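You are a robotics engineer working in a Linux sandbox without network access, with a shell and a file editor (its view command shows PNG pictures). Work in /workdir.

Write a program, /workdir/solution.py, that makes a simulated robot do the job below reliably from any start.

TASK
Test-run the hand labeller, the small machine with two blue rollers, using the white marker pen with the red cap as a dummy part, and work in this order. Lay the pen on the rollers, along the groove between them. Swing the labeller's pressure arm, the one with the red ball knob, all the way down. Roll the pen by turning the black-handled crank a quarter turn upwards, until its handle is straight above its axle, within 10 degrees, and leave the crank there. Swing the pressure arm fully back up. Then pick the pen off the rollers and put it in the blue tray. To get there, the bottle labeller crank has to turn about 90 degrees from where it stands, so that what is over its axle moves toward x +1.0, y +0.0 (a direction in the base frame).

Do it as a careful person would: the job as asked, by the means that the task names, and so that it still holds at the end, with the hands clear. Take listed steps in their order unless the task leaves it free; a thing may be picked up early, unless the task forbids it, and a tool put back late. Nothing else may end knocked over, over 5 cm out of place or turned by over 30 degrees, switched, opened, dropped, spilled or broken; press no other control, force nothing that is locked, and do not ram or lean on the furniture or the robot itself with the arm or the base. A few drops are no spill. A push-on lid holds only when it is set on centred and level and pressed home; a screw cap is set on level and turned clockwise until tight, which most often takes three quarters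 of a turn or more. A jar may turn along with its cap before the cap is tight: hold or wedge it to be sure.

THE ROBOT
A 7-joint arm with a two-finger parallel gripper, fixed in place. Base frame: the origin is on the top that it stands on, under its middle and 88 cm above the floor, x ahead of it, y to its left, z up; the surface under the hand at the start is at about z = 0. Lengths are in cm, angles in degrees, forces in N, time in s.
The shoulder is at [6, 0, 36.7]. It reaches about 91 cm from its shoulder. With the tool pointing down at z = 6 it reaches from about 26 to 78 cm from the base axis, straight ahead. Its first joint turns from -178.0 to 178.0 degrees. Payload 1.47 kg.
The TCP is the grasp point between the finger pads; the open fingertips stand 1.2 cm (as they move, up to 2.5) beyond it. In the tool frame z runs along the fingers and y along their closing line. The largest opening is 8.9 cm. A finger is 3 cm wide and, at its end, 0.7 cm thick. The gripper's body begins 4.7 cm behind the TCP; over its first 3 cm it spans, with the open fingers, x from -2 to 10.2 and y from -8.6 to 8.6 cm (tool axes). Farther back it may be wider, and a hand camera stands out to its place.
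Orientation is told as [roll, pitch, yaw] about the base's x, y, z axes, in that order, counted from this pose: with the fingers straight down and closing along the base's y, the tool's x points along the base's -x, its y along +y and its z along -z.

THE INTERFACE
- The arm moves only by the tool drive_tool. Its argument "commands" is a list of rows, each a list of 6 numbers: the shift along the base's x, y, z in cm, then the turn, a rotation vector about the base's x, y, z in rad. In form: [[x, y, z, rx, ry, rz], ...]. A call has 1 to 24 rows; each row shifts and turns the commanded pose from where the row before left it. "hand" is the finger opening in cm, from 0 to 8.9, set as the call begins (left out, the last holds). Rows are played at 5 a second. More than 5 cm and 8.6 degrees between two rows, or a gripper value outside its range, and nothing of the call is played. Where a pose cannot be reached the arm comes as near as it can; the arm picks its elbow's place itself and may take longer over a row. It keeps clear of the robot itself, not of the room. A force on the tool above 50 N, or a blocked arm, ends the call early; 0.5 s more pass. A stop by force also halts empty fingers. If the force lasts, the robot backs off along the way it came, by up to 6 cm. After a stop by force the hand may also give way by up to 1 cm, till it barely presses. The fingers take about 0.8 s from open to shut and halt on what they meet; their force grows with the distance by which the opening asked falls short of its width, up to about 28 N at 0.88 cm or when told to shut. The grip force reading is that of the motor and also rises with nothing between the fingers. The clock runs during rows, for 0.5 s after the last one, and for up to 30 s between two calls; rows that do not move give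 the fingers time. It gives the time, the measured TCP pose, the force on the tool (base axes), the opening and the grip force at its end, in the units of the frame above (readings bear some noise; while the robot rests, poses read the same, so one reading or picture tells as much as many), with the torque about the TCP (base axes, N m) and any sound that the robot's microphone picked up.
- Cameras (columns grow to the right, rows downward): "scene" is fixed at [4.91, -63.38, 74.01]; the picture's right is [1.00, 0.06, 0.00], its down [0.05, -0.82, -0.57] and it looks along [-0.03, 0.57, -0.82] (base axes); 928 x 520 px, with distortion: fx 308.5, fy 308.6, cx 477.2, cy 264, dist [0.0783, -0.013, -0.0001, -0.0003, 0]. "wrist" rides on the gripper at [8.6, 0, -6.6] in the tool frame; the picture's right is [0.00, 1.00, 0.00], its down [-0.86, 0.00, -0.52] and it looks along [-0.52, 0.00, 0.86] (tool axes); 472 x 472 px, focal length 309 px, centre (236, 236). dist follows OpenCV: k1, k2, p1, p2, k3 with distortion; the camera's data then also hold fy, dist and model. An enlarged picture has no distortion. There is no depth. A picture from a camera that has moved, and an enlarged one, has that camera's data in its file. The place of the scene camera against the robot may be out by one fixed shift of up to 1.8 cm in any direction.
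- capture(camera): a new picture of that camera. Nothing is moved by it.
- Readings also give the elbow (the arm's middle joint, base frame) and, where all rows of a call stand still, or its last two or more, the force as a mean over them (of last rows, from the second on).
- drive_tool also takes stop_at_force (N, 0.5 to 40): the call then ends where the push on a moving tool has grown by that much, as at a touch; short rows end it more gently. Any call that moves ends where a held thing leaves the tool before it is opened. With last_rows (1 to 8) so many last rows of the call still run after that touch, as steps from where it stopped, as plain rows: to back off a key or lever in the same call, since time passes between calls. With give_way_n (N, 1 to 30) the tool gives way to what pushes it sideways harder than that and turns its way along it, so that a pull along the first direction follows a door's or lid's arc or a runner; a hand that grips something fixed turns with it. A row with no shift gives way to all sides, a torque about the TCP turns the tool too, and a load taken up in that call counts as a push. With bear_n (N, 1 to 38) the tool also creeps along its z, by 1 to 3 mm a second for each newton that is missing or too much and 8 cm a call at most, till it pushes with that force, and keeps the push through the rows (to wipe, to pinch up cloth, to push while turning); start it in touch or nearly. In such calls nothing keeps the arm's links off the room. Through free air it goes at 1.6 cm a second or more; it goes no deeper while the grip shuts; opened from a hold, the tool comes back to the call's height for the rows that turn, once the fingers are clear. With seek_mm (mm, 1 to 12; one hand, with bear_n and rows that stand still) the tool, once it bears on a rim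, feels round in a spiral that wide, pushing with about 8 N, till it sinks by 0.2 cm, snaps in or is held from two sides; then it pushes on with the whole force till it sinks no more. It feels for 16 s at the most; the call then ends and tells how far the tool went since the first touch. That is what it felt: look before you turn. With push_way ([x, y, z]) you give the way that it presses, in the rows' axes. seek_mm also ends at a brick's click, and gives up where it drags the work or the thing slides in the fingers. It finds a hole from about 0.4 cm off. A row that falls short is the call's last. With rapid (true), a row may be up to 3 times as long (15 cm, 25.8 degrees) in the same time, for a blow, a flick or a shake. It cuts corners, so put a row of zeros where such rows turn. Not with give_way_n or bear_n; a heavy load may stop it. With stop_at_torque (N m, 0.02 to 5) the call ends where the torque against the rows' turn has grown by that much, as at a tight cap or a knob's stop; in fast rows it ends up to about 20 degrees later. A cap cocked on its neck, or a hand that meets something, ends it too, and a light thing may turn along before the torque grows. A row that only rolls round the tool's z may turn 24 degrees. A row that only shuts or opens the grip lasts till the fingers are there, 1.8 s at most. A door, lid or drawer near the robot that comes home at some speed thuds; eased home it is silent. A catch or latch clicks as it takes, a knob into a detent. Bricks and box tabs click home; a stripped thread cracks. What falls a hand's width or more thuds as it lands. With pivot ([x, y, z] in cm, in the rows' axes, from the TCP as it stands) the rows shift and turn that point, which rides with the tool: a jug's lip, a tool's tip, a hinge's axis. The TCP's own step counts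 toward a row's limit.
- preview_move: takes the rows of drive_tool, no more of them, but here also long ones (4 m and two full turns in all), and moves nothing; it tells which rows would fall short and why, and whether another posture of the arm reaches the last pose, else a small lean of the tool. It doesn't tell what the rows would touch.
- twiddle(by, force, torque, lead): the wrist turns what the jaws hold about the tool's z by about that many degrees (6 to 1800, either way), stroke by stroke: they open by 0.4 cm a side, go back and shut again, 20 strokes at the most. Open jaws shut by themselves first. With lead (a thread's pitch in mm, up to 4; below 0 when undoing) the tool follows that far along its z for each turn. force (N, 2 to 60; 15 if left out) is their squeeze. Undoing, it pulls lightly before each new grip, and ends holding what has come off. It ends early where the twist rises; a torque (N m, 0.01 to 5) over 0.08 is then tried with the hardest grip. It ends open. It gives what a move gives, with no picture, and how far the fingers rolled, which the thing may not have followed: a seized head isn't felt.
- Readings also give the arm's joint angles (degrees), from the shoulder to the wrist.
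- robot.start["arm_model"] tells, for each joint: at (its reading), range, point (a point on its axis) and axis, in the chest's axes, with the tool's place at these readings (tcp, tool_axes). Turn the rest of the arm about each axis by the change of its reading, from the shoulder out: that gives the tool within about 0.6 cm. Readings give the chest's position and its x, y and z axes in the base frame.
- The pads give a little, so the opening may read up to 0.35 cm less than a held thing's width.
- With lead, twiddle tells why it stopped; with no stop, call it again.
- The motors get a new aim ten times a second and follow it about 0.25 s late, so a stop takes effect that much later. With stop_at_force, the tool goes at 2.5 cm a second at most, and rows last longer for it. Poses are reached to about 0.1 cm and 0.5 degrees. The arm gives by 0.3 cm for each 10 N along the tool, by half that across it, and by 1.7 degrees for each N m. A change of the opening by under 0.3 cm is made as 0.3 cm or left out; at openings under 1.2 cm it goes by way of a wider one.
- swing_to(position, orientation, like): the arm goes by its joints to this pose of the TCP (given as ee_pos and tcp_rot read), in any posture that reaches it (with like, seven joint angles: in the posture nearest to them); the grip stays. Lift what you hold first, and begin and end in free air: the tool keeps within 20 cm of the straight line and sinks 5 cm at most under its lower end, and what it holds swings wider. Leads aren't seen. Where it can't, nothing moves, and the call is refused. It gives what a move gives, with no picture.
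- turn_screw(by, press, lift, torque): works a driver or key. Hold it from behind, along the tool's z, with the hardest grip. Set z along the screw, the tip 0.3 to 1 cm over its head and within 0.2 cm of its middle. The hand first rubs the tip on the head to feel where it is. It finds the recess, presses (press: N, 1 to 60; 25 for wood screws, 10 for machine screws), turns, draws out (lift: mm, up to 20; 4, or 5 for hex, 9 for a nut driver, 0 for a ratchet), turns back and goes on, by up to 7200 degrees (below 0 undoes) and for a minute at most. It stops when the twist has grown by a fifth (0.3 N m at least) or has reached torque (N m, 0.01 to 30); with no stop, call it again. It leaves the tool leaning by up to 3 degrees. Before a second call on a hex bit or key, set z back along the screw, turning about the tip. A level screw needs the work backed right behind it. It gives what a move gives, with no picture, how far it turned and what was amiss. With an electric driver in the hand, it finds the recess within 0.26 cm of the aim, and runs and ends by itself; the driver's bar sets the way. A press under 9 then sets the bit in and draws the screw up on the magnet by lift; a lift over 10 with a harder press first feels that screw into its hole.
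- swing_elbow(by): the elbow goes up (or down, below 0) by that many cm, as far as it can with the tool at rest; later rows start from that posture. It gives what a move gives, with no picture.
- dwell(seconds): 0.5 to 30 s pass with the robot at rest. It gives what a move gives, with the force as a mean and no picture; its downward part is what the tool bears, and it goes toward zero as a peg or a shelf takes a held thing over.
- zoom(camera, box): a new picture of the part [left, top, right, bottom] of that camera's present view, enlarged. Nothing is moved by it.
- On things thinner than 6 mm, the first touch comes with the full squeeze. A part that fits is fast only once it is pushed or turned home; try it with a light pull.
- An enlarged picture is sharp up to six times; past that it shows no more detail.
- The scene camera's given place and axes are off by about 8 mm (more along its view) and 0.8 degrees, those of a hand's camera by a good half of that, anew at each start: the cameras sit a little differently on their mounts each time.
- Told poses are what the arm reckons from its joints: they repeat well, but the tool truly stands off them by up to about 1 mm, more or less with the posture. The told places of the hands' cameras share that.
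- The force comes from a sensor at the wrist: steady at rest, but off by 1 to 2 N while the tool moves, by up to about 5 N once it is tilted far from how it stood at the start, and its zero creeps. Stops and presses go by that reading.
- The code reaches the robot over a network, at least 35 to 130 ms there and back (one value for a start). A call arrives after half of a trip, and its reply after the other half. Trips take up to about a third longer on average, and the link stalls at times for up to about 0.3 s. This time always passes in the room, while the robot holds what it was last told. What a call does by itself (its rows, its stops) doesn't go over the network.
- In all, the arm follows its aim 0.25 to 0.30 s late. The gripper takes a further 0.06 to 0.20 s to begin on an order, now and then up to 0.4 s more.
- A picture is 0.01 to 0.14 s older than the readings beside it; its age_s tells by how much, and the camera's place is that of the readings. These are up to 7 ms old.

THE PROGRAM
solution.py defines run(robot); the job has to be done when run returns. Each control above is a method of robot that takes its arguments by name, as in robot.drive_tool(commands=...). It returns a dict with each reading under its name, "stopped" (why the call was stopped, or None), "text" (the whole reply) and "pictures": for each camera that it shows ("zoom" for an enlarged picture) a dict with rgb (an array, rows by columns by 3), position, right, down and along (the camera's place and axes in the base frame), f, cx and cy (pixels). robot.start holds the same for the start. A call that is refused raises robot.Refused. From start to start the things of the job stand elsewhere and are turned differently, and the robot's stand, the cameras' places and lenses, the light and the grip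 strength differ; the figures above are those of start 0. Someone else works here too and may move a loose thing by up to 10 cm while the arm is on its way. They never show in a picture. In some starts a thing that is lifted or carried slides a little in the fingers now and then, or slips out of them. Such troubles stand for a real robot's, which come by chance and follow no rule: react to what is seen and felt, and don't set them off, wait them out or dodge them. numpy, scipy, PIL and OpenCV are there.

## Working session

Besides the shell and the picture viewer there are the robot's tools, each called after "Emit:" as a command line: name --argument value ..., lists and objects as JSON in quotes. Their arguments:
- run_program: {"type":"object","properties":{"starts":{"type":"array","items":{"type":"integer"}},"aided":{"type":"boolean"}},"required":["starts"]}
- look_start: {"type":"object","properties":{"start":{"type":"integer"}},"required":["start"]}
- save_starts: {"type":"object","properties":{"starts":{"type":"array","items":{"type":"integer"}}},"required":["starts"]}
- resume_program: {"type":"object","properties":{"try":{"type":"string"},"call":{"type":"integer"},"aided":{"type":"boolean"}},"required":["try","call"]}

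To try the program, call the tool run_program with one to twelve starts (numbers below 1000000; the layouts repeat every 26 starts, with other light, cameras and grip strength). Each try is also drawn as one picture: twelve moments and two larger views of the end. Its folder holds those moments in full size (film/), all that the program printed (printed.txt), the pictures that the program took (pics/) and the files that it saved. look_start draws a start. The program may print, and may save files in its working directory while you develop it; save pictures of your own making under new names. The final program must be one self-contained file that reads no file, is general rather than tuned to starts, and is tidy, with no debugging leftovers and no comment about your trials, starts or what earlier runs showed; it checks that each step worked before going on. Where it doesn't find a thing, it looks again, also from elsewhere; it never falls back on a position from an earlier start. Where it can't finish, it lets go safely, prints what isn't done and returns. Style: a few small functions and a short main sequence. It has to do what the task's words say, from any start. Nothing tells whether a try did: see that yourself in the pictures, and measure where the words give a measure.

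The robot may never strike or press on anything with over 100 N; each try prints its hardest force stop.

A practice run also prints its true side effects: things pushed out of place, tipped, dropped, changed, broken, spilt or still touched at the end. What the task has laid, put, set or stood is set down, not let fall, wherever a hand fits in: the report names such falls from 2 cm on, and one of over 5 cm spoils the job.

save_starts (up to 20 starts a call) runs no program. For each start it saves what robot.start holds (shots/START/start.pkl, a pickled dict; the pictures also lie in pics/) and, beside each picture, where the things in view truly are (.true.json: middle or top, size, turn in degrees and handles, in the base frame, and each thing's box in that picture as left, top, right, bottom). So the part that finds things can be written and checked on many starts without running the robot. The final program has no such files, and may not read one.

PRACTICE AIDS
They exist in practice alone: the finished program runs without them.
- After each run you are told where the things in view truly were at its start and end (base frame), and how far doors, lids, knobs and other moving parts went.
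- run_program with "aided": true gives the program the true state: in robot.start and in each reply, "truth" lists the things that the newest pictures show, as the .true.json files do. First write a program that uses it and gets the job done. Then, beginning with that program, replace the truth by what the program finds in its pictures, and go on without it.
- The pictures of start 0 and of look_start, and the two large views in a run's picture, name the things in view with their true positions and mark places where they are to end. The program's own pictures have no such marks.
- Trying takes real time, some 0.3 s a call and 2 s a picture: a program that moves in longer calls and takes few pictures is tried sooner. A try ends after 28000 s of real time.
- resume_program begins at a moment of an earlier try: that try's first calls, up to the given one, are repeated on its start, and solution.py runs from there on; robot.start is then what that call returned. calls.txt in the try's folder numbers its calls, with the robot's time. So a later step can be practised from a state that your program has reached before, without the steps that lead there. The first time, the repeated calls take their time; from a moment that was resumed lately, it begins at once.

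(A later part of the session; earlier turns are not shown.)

View /workdir/pics/m0.png

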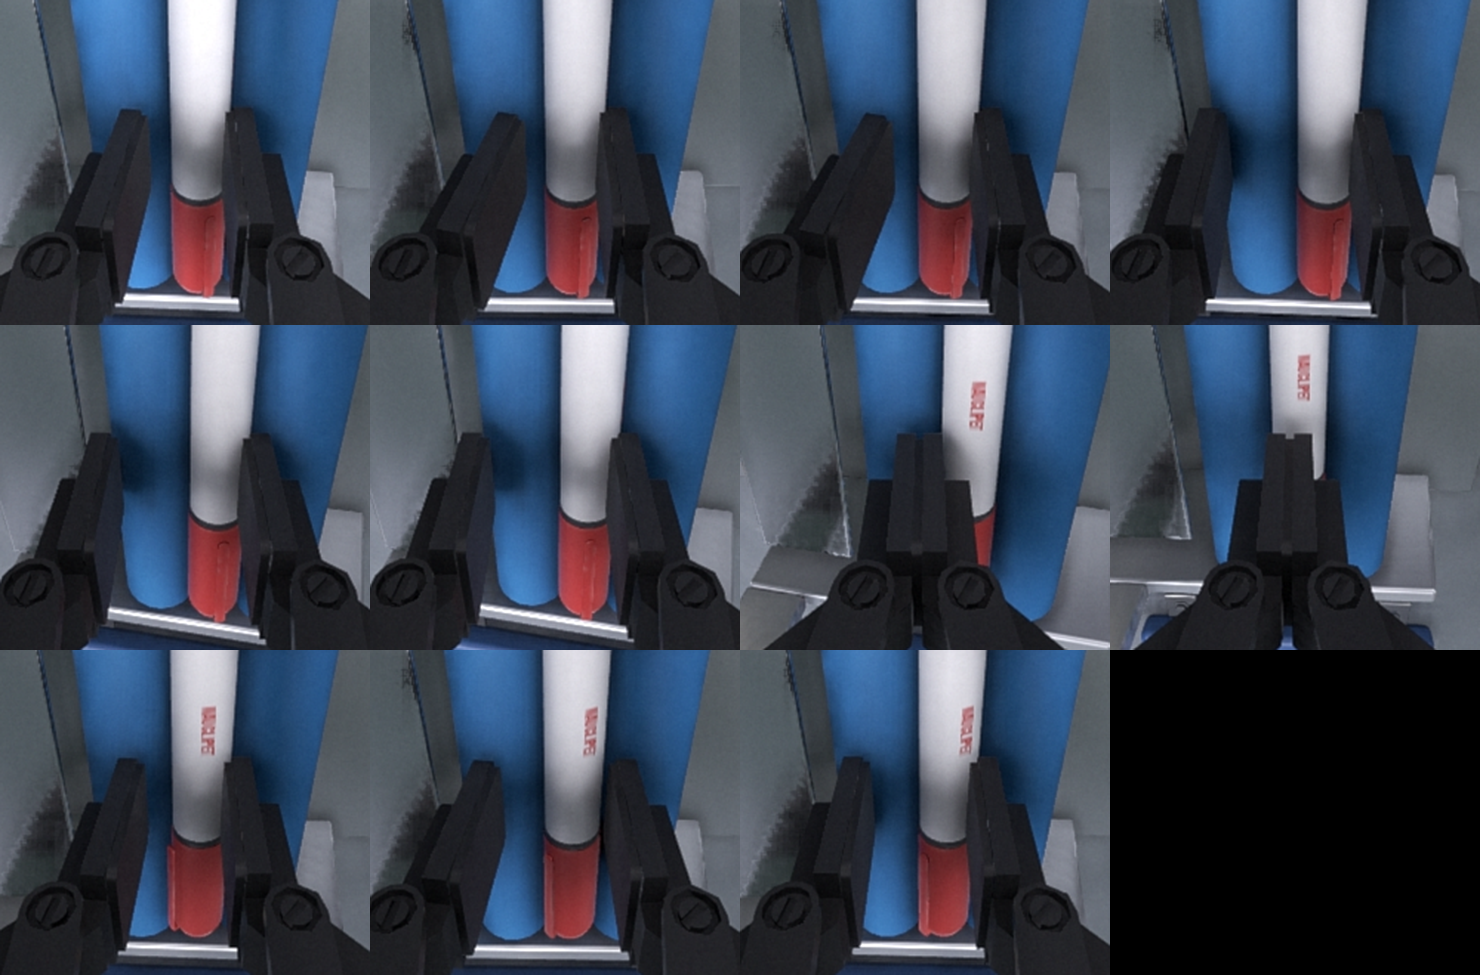

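```bash
cd /workdir; for r in 009 010 011 012; do echo "=== $r"; sed -n '/^def short/,$p' runs/${r}_start0/solution.py | tail -n +2 | head -40; cut -c1-170 runs/${r}_start0/printed.txt | head -40; done
```

```text
=== 009
-- 0 9.0 1.95 0
t 91.8 p [57.2, -40.02, 9.54] rot [-0.2, 0.2, 89.8] F [-2.6, 3.1, 7.7] T [0.11, 0.05, 0.04] gap 2.04 gf 0.4 stop 
t 93.6 p [56.97, -40.1, 9.55] rot [0.0, 0.0, 89.9] F [-7.0, 4.0, 10.9] T [0.19, 0.14, 0.07] gap 1.22 gf 27.5 stop 
t 95.5 p [57.05, -40.24, 9.99] rot [-0.2, 0.1, 89.8] F [-0.2, -0.1, 1.2] T [0.06, 0.02, 0.02] gap 0.00 gf 22.8 stop stopped in row 4: the held thi
t 96.9 p [57.02, -39.98, 10.92] rot [-0.2, 0.2, 89.8] F [0.3, -0.3, -0.3] T [0.04, 0.03, 0.0] gap 0.00 gf 22.2 stop 
up [{'centre': [57.0, -40.1, 6.9], 'yaw': 90.0, 'tilt': 91, 'foot_top_z': [5.7, 8.1]}]
-- 0 8.7 1.95 1.4
t 104.1 p [57.22, -39.97, 9.53] rot [-0.4, 0.2, 90.0] F [-4.1, 4.2, 12.9] T [0.13, 0.03, 0.06] gap 2.01 gf 2.3 stop 
t 106.6 p [56.95, -40.04, 9.6] rot [0.0, 0.1, 90.0] F [-1.5, 1.3, 2.9] T [-0.02, 0.03, 0.03] gap 1.36 gf 7.5 stop stopped in row 4: the held thi
t 107.9 p [56.97, -40.04, 10.22] rot [-0.1, 0.2, 90.0] F [-0.2, 0.3, -0.1] T [-0.03, -0.05, -0.01] gap 1.43 gf 0.1 stop stopped in row 4: the held thi
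t 109.1 p [57.01, -40.0, 10.99] rot [-0.1, 0.2, 90.0] F [-0.2, 0.1, 0.2] T [0.0, -0.02, 0.0] gap 1.43 gf 0.1 stop 
up [{'centre': [57.0, -40.2, 6.9], 'yaw': 90.0, 'tilt': 97, 'foot_top_z': [5.7, 8.2]}]
-- 4.5 9.0 2.1 0
t 115.7 p [57.2, -35.49, 9.62] rot [-0.2, 0.3, 90.1] F [-0.5, 0.9, 7.8] T [0.11, 0.11, 0.0] gap 2.11 gf 0.1 stop 
t 117.5 p [56.97, -35.56, 9.6] rot [-0.1, 0.3, 90.0] F [-6.6, 3.8, 11.7] T [0.1, 0.16, -0.01] gap 1.39 gf 28.0 stop 
t 119.1 p [56.97, -35.62, 10.05] rot [-0.2, 0.4, 90.0] F [-3.4, 1.1, 7.7] T [0.05, -0.01, -0.02] gap 0.37 gf 25.1 stop 
t 120.8 p [56.96, -35.53, 10.92] rot [-0.2, 0.2, 90.1] F [-0.2, 0.3, -0.3] T [-0.03, -0.04, 0.0] gap 0.37 gf 25.8 stop 
up [{'centre': [57.0, -40.2, 7.8], 'yaw': 90.0, 'tilt': 77, 'foot_top_z': [6.6, 9.1]}]
-- 4.5 9.5 2.1 1.4
t 128.8 p [57.05, -35.49, 9.71] rot [-0.3, 0.3, 90.1] F [-1.5, 1.6, 4.9] T [0.0, 0.01, 0.05] gap 2.07 gf 0.1 stop 
t 130.4 p [56.97, -35.5, 9.61] rot [0.2, 0.3, 90.1] F [-1.4, 1.0, 3.4] T [-0.02, 0.01, -0.01] gap 1.50 gf 1.4 stop 
t 131.2 p [56.96, -35.5, 9.62] rot [0.2, 0.3, 90.1] F [0.0, 0.7, 0.6] T [-0.11, 0.0, -0.01] gap 1.50 gf 1.4 stop 
t 132.9 p [56.98, -35.5, 10.97] rot [0.2, 0.3, 90.1] F [-0.5, -0.5, 0.0] T [0.08, -0.08, 0.0] gap 1.39 gf 0.0 stop 
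up [{'centre': [57.0, -40.1, 6.9], 'yaw': 90.0, 'tilt': 73, 'foot_top_z': [5.5, 8.3]}]
-- -4.5 9.0 1.95 0
t 139.7 p [57.22, -44.53, 9.52] rot [-0.6, 0.1, 90.1] F [-1.1, 2.6, 7.8] T [0.08, -0.15, 0.03] gap 2.04 gf 0.3 stop 
t 141.6 p [57.05, -44.81, 9.82] rot [-0.3, 0.3, 90.1] F [-3.7, 0.5, 12.3] T [0.19, 0.09, 0.03] gap 0.00 gf 23.1 stop 
t 143.0 p [57.05, -44.73, 9.85] rot [-0.2, 0.4, 90.1] F [-0.1, -1.1, 3.7] T [-0.05, 0.0, 0.0] gap 0.00 gf 22.1 stop 
t 144.0 p [57.0, -44.47, 10.31] rot [-0.1, 0.2, 90.1] F [-0.7, 0.6, -0.3] T [-0.1, -0.11, -0.01] gap 0.00 gf 20.2 stop stopped in row 3: the held thi
up [{'centre': [57.0, -40.1, 6.9], 'yaw': 90.0, 'tilt': 72, 'foot_top_z': [5.5, 8.3]}]
=== 010
def run(robot):
    r=robot.dwell(seconds=0.5); robot.start.update(r)
    a=Arm(robot); R=tool(-90)
    a.go([57,-32,12.5],R); robot.zoom(camera='wrist',box=[176,100,296,220]); robot.zoom(camera='scene',box=[660,320,800,400])
    for v,zc,g0 in ((4.3,10.0,1.3),(4.3,9.75,1.3),(4.3,9.5,1.3),(3.6,9.75,1.3)):
        print('--',v,zc,g0)
        a.go([56.95,-40+v,10.6],R,hand=g0); robot.drive_tool(commands=[[0]*6]*2)
        print(short(a.go([56.95,-40+v,zc],R,step=.15)))
        print(short(robot.drive_tool(commands=[[0]*6]*4,hand=0)))
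        r=a.go([56.95,-40+v,11.5],R,step=.3); print(short(r))
        show(robot,'up'); robot.zoom(camera='scene',box=[660,320,800,400])
        r=robot.dwell(seconds=15); print(short(r)); show(robot,'later')
        if r['finger_gap']>.2:
            a.go([56.95,-40+v,10.15],R,step=.3)
        robot.drive_tool(commands=[[0]*6]*2,hand=1.3); a.go([57.0,-40+v,10.6],R)
        show(robot,'back')
-- 4.3 10.0 1.3
p [57.06, -35.71, 10.09] F [0.1, 0.3, 0.4] gap 1.22 gf 0 
p [57.1, -35.77, 10.3] F [-0.5, -0.5, 1.9] gap 0.00 gf 23  the held thing left th
p [57.12, -35.78, 11.78] F [0.0, -0.2, -0.2] gap 0.00 gf 23 
up [{'centre': [57.0, -40.1, 6.9], 'yaw': 90.0, 'tilt': 72, 'foot_top_z': [5.5, 8.2]}]
p [57.11, -35.76, 11.77] F [0.2, -0.2, -0.1] gap 0.00 gf 23 
later [{'centre': [57.0, -40.1, 6.9], 'yaw': 90.0, 'tilt': 72, 'foot_top_z': [5.5, 8.2]}]
back [{'centre': [57.0, -40.1, 6.9], 'yaw': 90.0, 'tilt': 72, 'foot_top_z': [5.5, 8.2]}]
-- 4.3 9.75 1.3
p [57.12, -35.76, 10.1] F [-0.3, 0.0, 0.6] gap 1.29 gf 0 
p [57.17, -35.84, 10.25] F [-0.2, -0.4, 3.4] gap 0.00 gf 22 
p [57.07, -35.8, 10.77] F [0.1, -0.2, 0.2] gap 0.00 gf 22  the held thing left th
up [{'centre': [57.0, -40.1, 6.9], 'yaw': 90.0, 'tilt': 65, 'foot_top_z': [5.5, 8.3]}]
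p [57.07, -35.78, 10.77] F [0.0, -0.4, 0.1] gap 0.00 gf 23 
later [{'centre': [57.0, -40.1, 6.9], 'yaw': 90.0, 'tilt': 65, 'foot_top_z': [5.5, 8.3]}]
back [{'centre': [57.0, -40.1, 6.9], 'yaw': 90.0, 'tilt': 65, 'foot_top_z': [5.5, 8.3]}]
-- 4.3 9.5 1.3
p [56.98, -35.71, 9.7] F [-1.8, 1.4, 2.9] gap 1.33 gf 1 
p [57.02, -35.79, 10.08] F [-3.8, 1.4, 9.3] gap 0.37 gf 25 
p [56.93, -35.65, 11.48] F [0.5, 0.0, -0.4] gap 0.37 gf 26 
up [{'centre': [56.9, -40.0, 8.3], 'yaw': 90.0, 'tilt': 75, 'foot_top_z': [7.1, 9.6]}]
p [56.94, -35.65, 11.47] F [-0.1, 0.1, 0.0] gap 0.00 gf 22 
later [{'centre': [57.1, -39.9, 6.8], 'yaw': 90.0, 'tilt': 23, 'foot_top_z': [5.5, 8.2]}]
back [{'centre': [57.1, -39.9, 6.8], 'yaw': 90.0, 'tilt': 23, 'foot_top_z': [5.5, 8.2]}]
-- 3.6 9.75 1.3
p [57.0, -36.41, 9.93] F [-0.4, 0.4, 2.7] gap 1.29 gf 0 
p [56.96, -36.47, 10.03] F [-1.4, 0.9, 4.9] gap 0.00 gf 22 
p [56.94, -36.41, 10.66] F [-0.2, 0.1, 0.1] gap 0.00 gf 23  the held thing left th
up [{'centre': [57.1, -39.9, 6.8], 'yaw': 90.0, 'tilt': 14, 'foot_top_z': [5.6, 8.0]}]
p [56.93, -36.41, 10.64] F [-0.4, 0.0, 0.1] gap 0.00 gf 23 
later [{'centre': [57.1, -39.9, 6.8], 'yaw': 90.0, 'tilt': 14, 'foot_top_z': [5.6, 8.0]}]
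back [{'centre': [57.1, -39.9, 6.8], 'yaw': 90.0, 'tilt': 14, 'foot_top_z': [5.6, 8.0]}]
=== 011
def run(robot):
    r=robot.dwell(seconds=0.5); robot.start.update(r)
    a=Arm(robot); R=a.R; c=a.p.copy()
    robot.drive_tool(commands=[[0]*6]*2,hand=2.3)
    print('table',short(a.go([c[0],c[1],2.0],R,step=.1,stop_at_force=3)))
    for z,g in ((3.45,0),(3.55,0),(3.62,0),(3.7,0),(3.78,0),(3.62,1.2),(3.7,1.2),(3.78,1.2)):
        r=robot.dwell(seconds=.5); a.p=pose_of(r)[0]
        a.go([c[0],c[1],z],R,hand=2.3); r=robot.drive_tool(commands=[[0]*6]*2)
        print('--',z,g,r['ee_pos'][2],short(robot.drive_tool(commands=[[0]*6]*4,hand=g)))
        r=a.go([c[0],c[1],z+.8],R,step=.2); print(short(r))
        r=robot.dwell(seconds=4); print(short(r))
        if r['finger_gap']>1.25: a.go([c[0],c[1],z],R,step=.3)
        robot.drive_tool(commands=[[0]*6]*2,hand=2.3)
table p [40.23, -47.11, 2.46] F [0.1, 0.3, 0.2] gap 2.28 gf 1  the force on the tool 
-- 3.45 0 3.42 p [40.22, -47.11, 3.41] F [0.3, 0.1, 0.1] gap 1.60 gf 28 
p [40.21, -47.13, 4.21] F [-0.1, 0.1, -0.1] gap 1.60 gf 28 
p [40.22, -47.14, 4.2] F [-0.2, 0.1, -0.2] gap 1.60 gf 28 
-- 3.55 0 3.54 p [40.22, -47.15, 3.53] F [0.0, 0.1, 0.2] gap 1.53 gf 28 
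p [40.2, -47.12, 4.34] F [0.3, -0.1, -0.2] gap 1.53 gf 28 
p [40.2, -47.12, 4.33] F [0.5, 0.1, 0.0] gap 1.53 gf 28 
-- 3.62 0 3.59 p [40.31, -47.27, 4.06] F [-0.7, -0.6, 5.9] gap 0.00 gf 23 
p [40.2, -47.02, 4.38] F [-0.2, 0.7, -0.3] gap 0.00 gf 22 
p [40.21, -47.06, 4.41] F [-0.1, 0.4, -0.2] gap 0.00 gf 23 
-- 3.7 0 3.73 p [40.32, -47.25, 4.06] F [-0.5, -0.2, 4.8] gap 0.00 gf 22 
p [40.23, -47.09, 4.37] F [0.2, 0.2, 0.2] gap 0.00 gf 22  the held thing left th
p [40.19, -47.1, 4.39] F [0.0, 0.2, -0.1] gap 0.00 gf 23 
-- 3.78 0 3.75 p [40.31, -47.23, 4.07] F [-0.9, 0.3, 4.0] gap 0.00 gf 21 
p [40.16, -47.09, 4.13] F [-0.2, 0.1, -0.1] gap 0.00 gf 23  the held thing left th
p [40.21, -47.09, 4.15] F [-0.2, 0.1, 0.0] gap 0.00 gf 23 
-- 3.62 1.2 3.6 p [40.17, -47.15, 3.74] F [-0.1, 0.1, 2.4] gap 1.29 gf 1  the held thing left th
p [40.12, -47.19, 4.58] F [-0.3, 0.0, 0.0] gap 1.22 gf 0 
p [40.13, -47.18, 4.56] F [-0.4, 0.1, 0.2] gap 1.22 gf 0 
-- 3.7 1.2 3.66 p [40.31, -47.28, 3.99] F [0.4, -1.6, 4.3] gap 1.19 gf 1 
p [40.23, -47.09, 4.5] F [0.5, -0.3, 0.2] gap 1.19 gf 0 
p [40.24, -47.1, 4.5] F [0.3, -0.2, 0.1] gap 1.19 gf 0 
-- 3.78 1.2 3.77 p [40.23, -47.13, 3.82] F [-0.3, -0.6, 1.7] gap 1.19 gf 0 
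p [40.22, -47.06, 4.55] F [-0.5, 0.2, 0.4] gap 1.19 gf 0 
p [40.23, -47.07, 4.54] F [-0.2, -0.1, 0.1] gap 1.19 gf 0 
=== 012
def run(robot):
    r=robot.dwell(seconds=0.5); robot.start.update(r)
    a=Arm(robot); R=tool(-90)
    for u,v,zc,g0 in ((56.7,4.3,8.4,1.85),(56.55,4.3,7.8,1.85),(56.55,0,7.8,1.8)):
        print('--',u,v,zc,g0)
        r=robot.dwell(seconds=.5); a.p=pose_of(r)[0]
        a.go([56.95,-40+v,10.6],R,hand=g0); robot.drive_tool(commands=[[0]*6]*2)
        print(short(a.go([56.95,-40+v,9.6],R,step=.2)))
        a.go([u,-40+v,zc],R,step=.15); r=robot.dwell(seconds=.6); print(brief(r))
        print(brief(robot.drive_tool(commands=[[0]*6]*4,hand=0)))
        print(short(a.go([56.95,-40+v,9.7],R,step=.2)))
        r=a.go([56.95,-40+v,10.8],R,step=.3); print(short(r))
        r=robot.dwell(seconds=4); print(short(r))
        show(robot,'up',ALL)
        if r['finger_gap']>.2:
            a.go([56.95,-40+v,9.8 if r['finger_gap']>1 else 10.2],R,step=.3)
        robot.drive_tool(commands=[[0]*6]*2,hand=2.1); a.go([57.0,-40+v,10.6],R)
-- 56.7 4.3 8.4 1.85
p [56.99, -35.76, 9.69] F [0.6, -0.6, 0.6] gap 1.84 gf 0 
t 95.7 p [57.08, -35.77, 9.5] rot [-0.4, 0.4, 89.9] F [-2.0, 3.3, 15.4] T [0.15, 0.14, -0.01] gap 1.90 gf 0.8 stop 
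t 97.5 p [56.96, -35.76, 9.49] rot [-0.2, 0.6, 90.0] F [-2.9, 2.6, 15.2] T [0.15, 0.18, 0.0] gap 1.53 gf 28.4 stop 
p [56.99, -35.87, 10.08] F [-1.9, 0.0, 5.2] gap 0.37 gf 26 
p [57.04, -35.73, 10.9] F [0.1, 0.0, -0.6] gap 0.37 gf 25 
p [57.04, -35.74, 10.9] F [-0.2, 0.1, -0.5] gap 0.37 gf 26 
up [{'centre': [57.0, -40.0, 7.8], 'yaw': 90.0, 'tilt': 76, 'foot_top_z': [6.6, 9.1]}, {'centre': [64.2, -40.0, 20.6], 'now': -0.0}, {'centre': [54.8, -43.8, 6.9], 'now':
-- 56.55 4.3 7.8 1.85
p [56.96, -35.69, 9.71] F [-0.7, 0.0, 1.8] gap 1.80 gf 0 
t 118.5 p [57.07, -35.75, 9.42] rot [-0.3, 0.6, 90.0] F [-5.0, 5.3, 25.0] T [0.18, 0.24, -0.01] gap 2.01 gf 3.1 stop 
t 120.1 p [56.94, -35.8, 9.46] rot [-0.5, 0.5, 90.0] F [-8.6, 6.6, 27.2] T [0.25, 0.2, -0.01] gap 1.53 gf 26.7 stop 
p [56.97, -35.74, 10.0] F [-2.2, 0.8, 5.5] gap 0.37 gf 25 
p [56.94, -35.68, 10.78] F [-0.4, 0.1, -0.5] gap 0.37 gf 26 
p [56.95, -35.69, 10.76] F [0.0, 0.1, 0.0] gap 0.37 gf 25 
up [{'centre': [57.0, -40.0, 7.7], 'yaw': 89.0, 'tilt': 79, 'foot_top_z': [6.5, 8.9]}, {'centre': [64.2, -40.0, 20.6], 'now': -0.0}, {'centre': [54.8, -43.8, 6.9], 'now':
-- 56.55 0 7.8 1.8
p [57.0, -40.02, 9.67] F [-0.9, 0.7, 2.6] gap 1.80 gf 0 
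t 142.5 p [57.1, -40.07, 9.39] rot [-0.3, 0.2, 89.8] F [-3.5, 5.1, 22.0] T [0.21, 0.2, 0.03] gap 1.97 gf 0.7 stop 
t 144.6 p [56.95, -40.09, 9.43] rot [-0.3, 0.3, 89.9] F [-6.3, 5.9, 23.4] T [0.3, 0.07, -0.04] gap 1.39 gf 28.0 stop 
p [56.99, -40.07, 10.0] F [-0.3, 0.3, 1.4] gap 0.00 gf 21 : the held thing left t
p [56.96, -40.09, 10.67] F [0.1, -0.2, 0.0] gap 0.00 gf 23  the held thing left th
p [56.96, -40.09, 10.67] F [-0.1, 0.0, 0.2] gap 0.00 gf 23 
up [{'centre': [57.0, -40.0, 6.9], 'yaw': 90.0, 'tilt': 73, 'foot_top_z': [5.5, 8.3]}, {'centre': [64.2, -40.0, 20.6], 'now': -0.0}, {'centre': [54.8, -43.8, 6.9], 'now':
```

```bash
mkdir -p /workdir/dev/m && cd /workdir/dev/m && nproc && python3 -c "import mujoco; print(mujoco.__version__)"; cat > model.py <<'EOF'
"""My own rough stand-in for rollers + pen + soft fingers (labeller frame, cm outside, m inside)."""
import numpy as np, mujoco
from scipy.spatial.transform import Rotation as Rot
def xml(mu=.5,mur=.5,muf=.8,R=1.35,spring=.13):
    def finger(n,s):
        return f'''<body name="{n}" pos="0 0 0"><joint name="{n}s" type="slide" axis="0 {s} 0" armature="0.3" damping="25" range="0 0.045"/>
        <inertial pos="0 0 0" mass="0.02" diaginertia="1e-5 1e-5 1e-5"/>
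        <body name="{n}t" pos="0 {s*.024} -0.0362"><joint name="{n}c" axis="{s} 0 0" range="0 0.5" stiffness="0.05" springref="{-spring/.05}" damping="0.01" armature="0.0005" solreflimit="0.004 1"/>
        <inertial pos="0 0 0.02" mass="0.05" diaginertia="2e-5 2e-5 2e-5"/>
        <geom type="box" size="0.015 0.0029 0.019" pos="0 {s*(-.024+.0041)} 0.042" friction="{muf}" priority="1" class="f"/>
        <geom type="box" size="0.014 0.002 0.018" pos="0 {s*(-.024+.002)} 0.0419" friction="{mu}" priority="2" class="f"/></body></body>'''
    return f'''<mujoco><compiler angle="radian"/><option timestep="0.001" cone="elliptic" impratio="10" integrator="implicitfast" noslip_iterations="2"><flag multiccd="enable"/></option>
<default><geom solref="0.004 1" solimp="0.95 0.99 0.001" friction="{mur}"/><default class="f"><geom contype="2" conaffinity="1"/></default></default>
<worldbody>
<geom type="box" size="0.0575 0.0035 0.0367" pos="0 0.0735 0.0367"/><geom type="box" size="0.0575 0.0035 0.0367" pos="0 -0.0735 0.0367"/>
<geom type="box" size="0.02 0.045 0.001" pos="0.053 0 0.069" contype="0" conaffinity="2"/>
<geom type="capsule" size="0.013 0.06" pos="0.072 0 0.206" euler="1.5708 0 0" friction=".1"/>
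<body pos="-0.021 0 0.06"><joint name="crank" axis="0 1 0" frictionloss="0.135" armature="0.001" damping="0.01" solreffriction="0.004 1" solimpfriction=".99 .999 .001"/><geom type="cylinder" size="{R/100} 0.068" euler="1.5708 0 0" mass=".2"/></body>
<body pos="0.021 0 0.06"><joint name="idle" axis="0 1 0" frictionloss="0.0001" damping="0.0002" armature="0.00002"/><geom type="cylinder" size="{R/100} 0.068" euler="1.5708 0 0" mass=".1"/></body>
<body name="pen" pos="0 0 0.069"><freejoint/><geom type="capsule" size="0.00845" fromto="0 -0.059 0 0 0.02 0" mass=".01"/><geom type="capsule" size="0.0089" fromto="0 0.027 0 0 0.0586 0" mass=".005"/>
<geom type="box" size="0.00185 0.017 0.0012" pos="0 0.05 0.0098" mass=".0005"/></body>
<body name="hand" gravcomp="1" pos="0 0 0.12"><freejoint/><inertial pos="0 0 0" mass="2" diaginertia=".02 .02 .02"/>
<geom type="cylinder" size="0.0535 0.02" pos="0 0 -0.095" class="f" friction=".1" priority="1"/>
{finger('a',1)}{finger('b',-1)}</body></worldbody>
<equality><joint joint1="as" joint2="bs" solref="0.004 1" solimp=".99 .999 .001"/></equality>
<actuator><position joint="as" kp="12800" forcerange="-56 56"/></actuator></mujoco>'''
class Sim:
    def __init__(s,clip=110,err=(0,0,0),terr=0,**kw):
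        s.m=mujoco.MjModel.from_xml_string(xml(**kw)); s.d=mujoco.MjData(s.m); s.err=np.array(err,float); s.terr=terr
        s.h=s.m.body('hand').id; s.pen=s.m.body('pen').id
        s.hq=s.m.jnt_qposadr[s.m.body('hand').jntadr[0]]; s.hv=s.m.jnt_dofadr[s.m.body('hand').jntadr[0]]
        pq=s.m.jnt_qposadr[s.m.body('pen').jntadr[0]]
        s.d.qpos[pq+3:pq+7]=np.roll(Rot.from_euler('y',90-clip,degrees=True).as_quat(),1); s.F=np.zeros(3)
    def put(s,p,R,gap):
        s.p,s.R,s.g=np.array(p,float),R,gap
        s.d.qpos[s.hq:s.hq+3]=(s.p+s.err)/100; s.d.qpos[s.hq+3:s.hq+7]=np.roll(Rot.from_matrix(R).as_quat(),1)
        for n in('as','bs'): s.d.joint(n).qpos=gap/200
        s.go(p,R,gap,.25)
    def go(s,p,R=None,gap=None,T=.5,hold=.15):
        R=s.R if R is None else R; gap=s.g if gap is None else gap; p=np.array(p,float)
        w=Rot.from_matrix(R@s.R.T).as_rotvec(); n=int(T*1000); d=s.d; N=n+int(hold*1000)
        fr=np.minimum(1,(np.arange(0,N,5)+1)/n); Rs=(Rot.from_euler('y',-s.terr,degrees=True)*Rot.from_rotvec(np.outer(fr,w))*Rot.from_matrix(s.R)).as_matrix()
        for k,f in enumerate(fr):
            pt=(s.p+(p-s.p)*f+s.err)/100
            d.ctrl[0]=(s.g+np.clip(gap-s.g,-11*k*.005,11*k*.005))/200
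            for j in range(5):
                Rh=d.xmat[s.h].reshape(3,3) if d.time>0 else Rs[k]
                E=Rs[k]@Rh.T; e=.5*np.array([E[2,1]-E[1,2],E[0,2]-E[2,0],E[1,0]-E[0,1]])
                s.F=np.array([1900,1900,1600])*(pt-d.qpos[s.hq:s.hq+3])
                d.xfrc_applied[s.h,:3]=s.F-120*d.qvel[s.hv:s.hv+3]+[0,0,.14*9.81]
                d.xfrc_applied[s.h,3:]=25*e-1.2*Rh@d.qvel[s.hv+3:s.hv+6]
                mujoco.mj_step(s.m,d)
        s.p,s.R,s.g=p,R,gap
    def gap(s): return s.d.joint('as').qpos[0]*200
    def state(s):
        d=s.d; Rp=d.xmat[s.pen].reshape(3,3)
        return 'tcp %s F %s gap %.2f curl %.0f %.0f pen %s clip %.0f idle %.0f crank %.1f'%((d.xpos[s.h]*100).round(2),(-s.F).round(1),s.gap(),np.degrees(d.joint('ac').qpos[0]),np.degrees(d.joint('bc').qpos[0]),(d.xpos[s.pen]*100).round(2),np.degrees(np.arctan2(Rp[2,2],Rp[0,2])),np.degrees(d.joint('idle').qpos[0]),np.degrees(d.joint('crank').qpos[0]))
def tl(t,lean=0,yaw=0):
    R0=np.array([[0,-1,0],[-1,0,0],[0,0,-1.]])
    return (Rot.from_euler('y',-t,degrees=True)*Rot.from_euler('z',yaw,degrees=True)*Rot.from_euler('x',lean,degrees=True)).as_matrix()@R0
def tcp(front,t,gap,v=0):
    R=tl(t); return np.array([front[0],v,front[1]])-2.48*R[:,2]-gap/2*R[:,1]
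EOF
cat > cal.py <<'EOF'
from model import *
import time
t=time.time()
print('run017'); s=Sim(); s.put([.4,0,10.6],tl(2.5),3); print(s.state())
s.go([.5,0,9.4]); print(s.state())
for i in range(4): s.go(s.p+[.2,0,0],T=.2); print(s.state())
print('run018'); s=Sim(); s.put([.25,0,10.6],tl(3.5),2.45)
s.go([.35,0,9.4]); print(s.state())
for i in range(3): s.go(s.p+[.4,0,0],T=.4); print(s.state())
print('plain'); s=Sim(); s.put([0,0,10.6],tl(0),1.9); s.go([0,0,9.5]); print(s.state()); s.go(s.p,gap=0); print(s.state()); s.go([0,0,11]); print(s.state())
print(time.time()-t)
EOF
python3 cal.py
```

```text
2
3.10.0
run017
tcp [ 0.4  0.  10.6] F [ 0.  0. -0.] gap 3.00 curl -0 -0 pen [-0.   -0.01  6.73] clip 113 idle 4 crank 0.0
tcp [ 0.48 -0.    9.82] F [-0.3 -0.   6.8] gap 3.00 curl -0 -0 pen [-0.   -0.01  6.73] clip 113 idle 4 crank 0.0
tcp [ 0.63 -0.    9.76] F [-1.4 -0.   5.8] gap 3.02 curl -0 -0 pen [-0.   -0.01  6.73] clip 113 idle 4 crank 0.0
tcp [ 0.78 -0.    9.69] F [-2.3 -0.   4.7] gap 3.05 curl -0 -0 pen [ 0.01 -0.01  6.74] clip 117 idle 9 crank 0.0
tcp [ 0.81 -0.    9.68] F [-5.5 -0.1  4.5] gap 3.08 curl -0 -0 pen [ 0.03 -0.01  6.76] clip 118 idle 10 crank 0.0
tcp [ 0.91 -0.01  9.66] F [-7.5 -0.1  4.2] gap 3.11 curl -0 -0 pen [ 0.01 -0.01  6.65] clip 109 idle 0 crank 0.0
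run018
tcp [0.33 0.   9.77] F [-0.3  0.   5.9] gap 2.45 curl -0 -0 pen [-0.   -0.01  6.73] clip 113 idle 4 crank 0.0
tcp [ 0.5  -0.    9.74] F [-4.8 -0.   5.5] gap 2.50 curl -0 -0 pen [ 0.03 -0.01  6.78] clip 117 idle 10 crank 0.0
tcp [ 0.66 -0.01  9.76] F [-9.3 -0.2  5.7] gap 2.57 curl -0 -0 pen [ 0.01 -0.01  6.67] clip 104 idle -3 crank 0.0
tcp [ 0.83 -0.01  9.77] F [-13.7  -0.2   5.9] gap 2.66 curl -0 -0 pen [ 0.01 -0.01  6.59] clip 95 idle -11 crank -0.0
plain
tcp [-0.   -0.    9.75] F [-0. -0.  4.] gap 1.89 curl -0 -0 pen [ 0.   -0.01  6.73] clip 113 idle 4 crank -0.0
tcp [-0.   -0.    9.94] F [-0.1 -0.1  7.1] gap 0.03 curl -0 -0 pen [0.   0.   6.63] clip 107 idle -4 crank 0.0
tcp [ 0.   -0.   10.99] F [ 0.  -0.  -0.2] gap -0.00 curl -0 -0 pen [-0.    0.    6.73] clip 114 idle 6 crank 0.0
0.5476336479187012
```

```bash
cd /workdir/dev/m && sed -i 's/def xml(mu=.5,mur=.5,muf=.8,R=1.35,spring=.13)/def xml(mu=.5,mur=.5,muf=.8,R=1.35,spring=.07,sp=2.08)/; s/pos="-0.021 0 0.06"/pos="{-sp\/100} 0 0.06"/; s/pos="0.021 0 0.06"/pos="{sp\/100} 0 0.06"/' model.py && sed -i 's/s.err=np.array(err,float)/s.err=np.array(err,float)/' model.py && python3 cal.py
cat > opt.py <<'EOF'
from model import *
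import sys, multiprocessing as mp
names='g u0 t0 u1 z1 u2 z2 t2 u3 z3 t3 u4 z4 t4'.split()
x0=np.array([2.85,-.8,2.5,-.6,6.9,-.1,6.7,1.5,0,6.9,7,-.1,7.2,8])
sd=np.array([.15,.15,1,.15,.15,.2,.2,1.2,.2,.15,2.5,.2,.12,2.5])
def world(k,scale=1):
    r=np.random.default_rng(k); U=lambda a,b:r.uniform(a,b)
    return dict(clip=U(70,168),err=(U(-.1,.1)*scale,0,U(-.08,.08)*scale),terr=U(-.6,.6)*scale,mu=U(.42,.6),mur=U(.4,.7),muf=U(.5,1),spring=U(.05,.12),sp=U(2.06,2.1))
def play(x,w,log=False):
    g,u0,t0,u1,z1,u2,z2,t2,u3,z3,t3,u4,z4,t4=x
    s=Sim(**w); s.put(tcp((u0,7.9),t0,g),tl(t0),g); fm=0
    for u,z,t in((u1,z1,t0),(u2,z2,t2),(u3,z3,t3),(u4,z4,t4)):
        s.go(tcp((u,z),t,g),tl(t),T=.4,hold=.05); fm=max(fm,np.linalg.norm(s.F))
        if log: print(s.state())
    zp=s.d.xpos[s.pen][2]*100
    s.go(s.p,gap=0,T=.3,hold=.1)
    if log: print(s.state())
    s.go(s.p+[-.5,0,1.2],T=.3,hold=.1)
    if log: print(s.state())
    ok=s.gap()>1.55
    return ok+min(max(zp-6.75,0),.6)-.02*max(0,fm-18)-.03*abs(np.degrees(s.d.joint('crank').qpos[0])),ok
def ev(a): 
    r=[play(a[0],world(k)) for k in a[1]]; return np.mean(r,0)
if __name__=='__main__':
    rng=np.random.default_rng(0); m=x0.copy(); S=sd.copy()
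    with mp.Pool(2) as P:
        for it in range(14):
            X=m+S*rng.standard_normal((40,len(m))); X[0]=m; ks=rng.integers(0,10**6,8)
            r=np.array(P.map(ev,[(x,ks) for x in X])); o=np.argsort(-r[:,0])[:9]
            m=X[o].mean(0); S=.75*S+.25*X[o].std(0)*1.2
            print(it,r[0].round(2),r[o].mean(0).round(2),m.round(2).tolist(),flush=True)
EOF
OMP_NUM_THREADS=1 timeout 560 python3 opt.py
```

```text
run017
tcp [ 0.4 -0.  10.6] F [ 0. -0. -0.] gap 3.00 curl -0 -0 pen [-0.   -0.    6.79] clip 114 idle 4 crank 0.0
tcp [ 0.45 -0.    9.82] F [-1.  -0.   6.7] gap 3.01 curl 0 -0 pen [-0.   -0.    6.79] clip 114 idle 4 crank 0.0
tcp [ 0.61 -0.    9.78] F [-1.7 -0.   6.1] gap 3.02 curl -0 -0 pen [-0.   -0.    6.79] clip 114 idle 4 crank 0.0
tcp [0.77 0.   9.7 ] F [-2.5  0.   4.9] gap 3.04 curl -0 -0 pen [ 0.   -0.    6.77] clip 113 idle 3 crank 0.0
tcp [0.82 0.   9.68] F [-5.3  0.   4.5] gap 3.08 curl -0 -0 pen [ 0.01 -0.    6.74] clip 111 idle 0 crank 0.0
tcp [0.88 0.   9.68] F [-8.1  0.   4.5] gap 3.12 curl -0 -0 pen [ 0.01 -0.    6.72] clip 109 idle -1 crank 0.0
run018
tcp [0.31 0.   9.76] F [-0.8  0.   5.8] gap 2.46 curl 0 -0 pen [-0.   -0.    6.79] clip 114 idle 4 crank 0.0
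tcp [ 0.47 -0.    9.72] F [-5.2 -0.   5.1] gap 2.51 curl -0 1 pen [ 0.01 -0.01  6.78] clip 114 idle 4 crank 0.0
tcp [ 0.63 -0.    9.76] F [-10.   -0.1   5.7] gap 2.59 curl -0 -0 pen [ 0.01 -0.01  6.72] clip 104 idle -5 crank 0.0
tcp [ 0.8  -0.01  9.81] F [-14.3  -0.1   6.5] gap 2.67 curl -0 -0 pen [ 0.01 -0.    6.67] clip 94 idle -13 crank 0.0
plain
tcp [-0.   -0.    9.76] F [-0.1 -0.   4.1] gap 1.89 curl -0 -0 pen [-0.   -0.    6.79] clip 114 idle 4 crank -0.0
tcp [ 0.01 -0.   10.  ] F [ 0.3 -0.1  8. ] gap 0.04 curl -0 -0 pen [-0.    0.01  6.7 ] clip 108 idle -3 crank 0.0
tcp [ 0.   -0.   10.99] F [ 0.  -0.  -0.2] gap 0.00 curl -0 -0 pen [-0.    0.01  6.79] clip 114 idle 5 crank 0.0
0.609149694442749
0 [0.01 0.  ] [0.03 0.  ] [2.77, -0.77, 2.34, -0.6, 6.94, -0.09, 6.66, 1.64, -0.04, 6.98, 7.25, -0.36, 7.26, 9.13]
1 [0.03 0.  ] [0.08 0.03] [2.76, -0.73, 2.2, -0.66, 6.96, -0.1, 6.57, 1.42, -0.08, 7.05, 7.11, -0.55, 7.26, 9.76]
2 [0.03 0.  ] [0.08 0.03] [2.72, -0.74, 1.64, -0.68, 7.06, -0.16, 6.49, 1.01, -0.05, 7.03, 6.51, -0.74, 7.31, 8.32]
3 [0.04 0.  ] [0.07 0.01] [2.72, -0.76, 1.88, -0.73, 7.06, -0.17, 6.56, 1.21, -0.04, 7.13, 6.0, -0.77, 7.42, 8.98]
4 [0.04 0.  ] [0.04 0.  ] [2.73, -0.69, 2.01, -0.74, 7.03, -0.18, 6.59, 0.77, -0.16, 7.15, 5.07, -0.76, 7.46, 8.89]
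5 [0.03 0.  ] [0.05 0.01] [2.7, -0.73, 1.19, -0.74, 7.12, -0.19, 6.69, 0.44, -0.3, 7.12, 6.68, -0.7, 7.54, 8.24]
6 [0.05 0.  ] [0.1  0.01] [2.67, -0.85, 0.17, -0.76, 7.14, -0.21, 6.68, 0.61, -0.53, 7.15, 6.04, -0.67, 7.55, 8.42]
7 [0.04 0.  ] [0.17 0.07] [2.72, -0.9, -0.31, -0.79, 7.23, -0.2, 6.7, 0.56, -0.63, 7.19, 7.48, -0.68, 7.67, 8.05]
8 [0.04 0.  ] [0.07 0.01] [2.82, -0.92, -0.87, -0.8, 7.19, -0.05, 6.64, 0.78, -0.57, 7.06, 7.89, -0.58, 7.71, 6.25]
9 [0.02 0.  ] [0.04 0.  ] [2.85, -0.98, -1.9, -0.9, 7.22, -0.05, 6.58, 1.06, -0.56, 7.14, 6.07, -0.57, 7.65, 5.98]
10 [0.09 0.  ] [0.52 0.28] [2.9, -1.09, -1.54, -0.94, 7.15, -0.06, 6.59, 1.22, -0.44, 7.09, 5.29, -0.43, 7.53, 8.04]
11 [0.87 0.5 ] [0.93 0.57] [2.86, -1.17, -2.4, -1.02, 7.15, -0.1, 6.57, 0.73, -0.41, 7.12, 7.16, -0.3, 7.53, 9.31]
12 [1.01 0.62] [1.14 0.71] [2.85, -1.19, -2.87, -0.95, 7.04, -0.18, 6.5, 1.48, -0.4, 7.01, 6.69, -0.25, 7.56, 6.62]
13 [1.4  0.88] [1.49 0.93] [2.85, -1.18, -3.03, -0.91, 7.02, -0.23, 6.58, 0.78, -0.41, 7.07, 5.54, -0.28, 7.56, 6.9]
```

```bash
cd /workdir/dev/m && python3 - <<'EOF'
from opt import *
x=[2.85, -1.18, -3.03, -0.91, 7.02, -0.23, 6.58, 0.78, -0.41, 7.07, 5.54, -0.28, 7.56, 6.9]
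for k in range(3): print(world(k)); print(play(x,world(k),True))
print(np.mean([play(x,world(k)) for k in range(60)],0))
EOF
```

```text
{'clip': 132.4222453575025, 'err': (-0.04604265724722594, 0, -0.07344423617020886), 'terr': -0.580166837365765, 'mu': 0.566388643056049, 'mur': 0.6738266731833165, 'muf': 0.8033178878835899, 'spring': 0.1010647592688799, 'sp': 2.081744999658617}
tcp [ 0.26 -0.    9.85] F [-6.5 -0.   8. ] gap 2.86 curl -0 1 pen [ 0.   -0.    6.78] clip 138 idle 7 crank -0.0
tcp [ 0.74 -0.    9.66] F [-7.2 -0.  10.5] gap 2.89 curl -0 4 pen [ 0.01 -0.    6.78] clip 145 idle 15 crank 0.1
tcp [0.72 0.   9.66] F [0.  0.1 1. ] gap 2.85 curl -0 -0 pen [0.33 0.   7.37] clip -151 idle 86 crank 0.1
tcp [ 0.78 -0.   10.07] F [-0.2 -0.  -0.7] gap 2.85 curl -0 -0 pen [0.47 0.   7.53] clip -160 idle 88 crank 0.1
tcp [ 0.78  0.   10.13] F [-0.2  0.   0.2] gap 1.56 curl -0 -0 pen [1.02 0.   7.96] clip -134 idle 142 crank 0.1
tcp [ 0.3  -0.   11.26] F [ 0.2 -0.  -1. ] gap 1.56 curl -0 -0 pen [0.54 0.   9.08] clip -134 idle 142 crank 0.1
(np.float64(1.5965437954223562), np.True_)
{'clip': 120.15851922062515, 'err': (0.09009273926518707, 0, -0.0569344619648586), 'terr': 0.5383793365646926, 'mu': 0.4761296613618874, 'mur': 0.5269979346917727, 'muf': 0.9138512969102208, 'spring': 0.07864393954584128, 'sp': 2.0819837475069223}
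tcp [ 0.43 -0.    9.8 ] F [-5.7 -0.   6.9] gap 2.86 curl -0 1 pen [ 0.   -0.    6.77] clip 124 idle 4 crank -0.0
tcp [ 0.77 -0.    9.66] F [-9.2 -0.  10.3] gap 2.94 curl -0 3 pen [ 0.03 -0.01  6.81] clip 129 idle 10 crank 0.0
tcp [0.87 0.   9.59] F [ 0.2  0.  -0.5] gap 2.85 curl -0 -0 pen [ 0.5  -0.    7.56] clip -154 idle 98 crank 0.1
tcp [ 0.92 -0.   10.09] F [-0.2 -0.  -0.7] gap 2.85 curl -0 -0 pen [ 0.64 -0.    7.7 ] clip -173 idle 94 crank 0.1
tcp [ 0.92  0.   10.14] F [-0.1  0.   0.1] gap 1.56 curl -0 -0 pen [ 1.2  -0.    8.04] clip -167 idle 134 crank 0.1
tcp [ 0.44 -0.   11.27] F [ 0.2 -0.  -1. ] gap 1.56 curl -0 -0 pen [ 0.71 -0.    9.17] clip -167 idle 134 crank 0.1
(np.float64(1.5983626884144737), np.True_)
{'clip': 95.63798915643301, 'err': (-0.04030177131717534, 0, 0.05027611849508486), 'terr': -0.4897008694378837, 'mu': 0.5280180946738177, 'mur': 0.6185681580435384, 'muf': 0.5939505366833018, 'spring': 0.053860263913314776, 'sp': 2.0709987747162417}
tcp [ 0.26 -0.    9.84] F [-6.4 -0.   5.9] gap 2.86 curl -0 1 pen [ 0.  -0.   6.8] clip 98 idle 2 crank -0.0
tcp [0.73 0.   9.68] F [-7.5  0.   8.7] gap 2.89 curl -0 3 pen [ 0.02 -0.    6.82] clip 104 idle 10 crank 0.0
tcp [0.74 0.   9.7 ] F [ 0.2  0.  -0.5] gap 2.85 curl -0 -0 pen [0.35 0.   7.41] clip 177 idle 86 crank 0.0
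tcp [ 0.79 -0.   10.2 ] F [-0.2 -0.  -0.7] gap 2.85 curl -0 -0 pen [0.46 0.   7.54] clip 163 idle 85 crank 0.0
tcp [ 0.78  0.   10.26] F [-0.2  0.   0.3] gap 1.56 curl -0 -0 pen [1.04 0.   7.97] clip -171 idle 138 crank 0.0
tcp [ 0.31 -0.   11.38] F [ 0.2 -0.  -1. ] gap 1.56 curl -0 -0 pen [0.57 0.   9.09] clip -171 idle 138 crank 0.0
(np.float64(1.5998104165167146), np.True_)
[1.22846287 0.76666667]
```

```bash
cd /workdir/dev/m && python3 - <<'EOF'
from opt import *
x=[2.85, -1.18, -3.03, -0.91, 7.02, -0.23, 6.58, 0.78, -0.41, 7.07, 5.54, -0.28, 7.56, 6.9]
g,u0,t0,u1,z1,u2,z2,t2,u3,z3,t3,u4,z4,t4=x
s=Sim(**world(2)); s.put(tcp((u0,7.9),t0,g),tl(t0),g)
def con():
    o=[]
    for i,c in enumerate(s.d.contact):
        f=np.zeros(6); mujoco.mj_contactForce(s.m,s.d,i,f)
        if f[0]>.25: o.append('%d-%d(%.2f,%.2f)%.1f'%(c.geom1,c.geom2,c.pos[0]*100,c.pos[2]*100,f[0]))
    return ' '.join(o)
for u,z,t in((u1,z1,t0),(u2,z2,t2)): s.go(tcp((u,z),t,g),tl(t),T=.4,hold=.05)
for f in np.arange(1,11)/10:
    u,z,t=np.array([u2,z2,t2])*(1-f)+f*np.array([u3,z3,t3]); s.go(tcp((u,z),t,g),tl(t),T=.04,hold=0); print(s.state(),'\n     ',con())
EOF
```

```text
tcp [0.73 0.   9.68] F [-6.8  0.   7.9] gap 2.89 curl -0 3 pen [ 0.02 -0.    6.82] clip 104 idle 10 crank 0.0 
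      3-9(5.90,20.58)1.0 3-9(5.90,20.58)1.0 3-9(5.90,20.58)1.0 4-10(-1.38,7.16)2.1 4-10(-1.38,7.16)2.3 6-5(0.80,6.46)0.7 7-5(0.83,6.52)3.1 5-12(2.13,7.35)0.4 5-12(2.13,7.35)0.4 5-12(2.12,7.35)0.4 5-12(2.13,7.35)0.3 6-11(-0.69,7.29)3.4 6-11(-0.68,7.28)0.3
tcp [0.73 0.   9.68] F [-5.9  0.   6.9] gap 2.91 curl -0 3 pen [ 0.02 -0.    6.83] clip 104 idle 11 crank 0.0 
      3-9(5.90,20.58)0.6 3-9(5.90,20.58)0.6 3-9(5.90,20.58)0.6 4-10(-1.38,7.16)1.6 4-10(-1.38,7.16)1.7 6-5(0.81,6.46)1.0 7-5(0.84,6.52)3.6 5-12(2.12,7.35)0.4 5-12(2.13,7.35)0.3 5-12(2.12,7.35)0.5 6-11(-0.69,7.29)3.8 6-11(-0.68,7.28)0.8
tcp [0.74 0.   9.68] F [-5.   0.   5.9] gap 2.92 curl -0 3 pen [ 0.03 -0.    6.84] clip 105 idle 12 crank 0.0 
      4-10(-1.38,7.16)1.2 4-10(-1.37,7.16)1.2 6-5(0.81,6.47)1.3 7-5(0.84,6.53)4.2 5-12(2.12,7.35)0.3 5-12(2.12,7.35)0.4 6-11(-0.69,7.28)4.1 6-11(-0.68,7.28)1.3
tcp [0.73 0.   9.68] F [-4.5  0.   5.1] gap 2.91 curl -0 3 pen [ 0.04 -0.01  6.86] clip 106 idle 13 crank 0.0 
      4-10(-1.38,7.16)1.0 4-10(-1.37,7.16)1.0 6-5(0.81,6.48)1.4 7-5(0.84,6.54)4.2 5-12(2.11,7.35)0.3 5-12(2.11,7.35)0.5 6-11(-0.69,7.29)4.1 6-11(-0.68,7.28)1.4
tcp [0.71 0.   9.7 ] F [-4.1  0.   4.4] gap 2.91 curl -0 2 pen [ 0.05 -0.01  6.89] clip 108 idle 16 crank 0.0 
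      4-10(-1.38,7.16)0.6 4-10(-1.37,7.16)0.8 6-5(0.82,6.50)1.5 7-5(0.85,6.56)4.2 5-12(2.13,7.35)0.6 5-12(2.13,7.35)0.6 6-11(-0.69,7.29)4.0 6-11(-0.68,7.29)1.7
tcp [0.69 0.   9.72] F [-3.8  0.   3.8] gap 2.92 curl -0 1 pen [ 0.07 -0.01  6.94] clip 112 idle 21 crank 0.0 
      4-10(-1.37,7.16)0.3 6-5(0.84,6.53)1.6 7-5(0.87,6.59)3.7 5-12(2.26,7.34)1.1 5-12(2.25,7.34)1.3 6-11(-0.69,7.30)3.4 6-11(-0.68,7.29)1.8
tcp [0.67 0.   9.73] F [-3.4  0.1  3. ] gap 2.91 curl -0 -0 pen [ 0.13 -0.01  7.06] clip 121 idle 33 crank 0.0 
      6-5(0.87,6.61)1.2 7-5(0.90,6.66)2.5 6-11(-0.68,7.30)2.0 6-11(-0.67,7.29)1.7
tcp [0.68 0.01 9.71] F [-2.5  0.1  1.7] gap 2.86 curl -0 -0 pen [ 0.23 -0.    7.25] clip 136 idle 52 crank 0.0 
      6-11(-0.61,7.26)0.3
tcp [0.74 0.01 9.67] F [-0.7  0.1  0.2] gap 2.85 curl -0 -0 pen [ 0.31 -0.    7.36] clip 150 idle 67 crank 0.0 
      
tcp [0.75 0.   9.67] F [ 0.4  0.1 -0.8] gap 2.85 curl -0 -0 pen [0.35 0.   7.41] clip 160 idle 76 crank 0.0 
      
```

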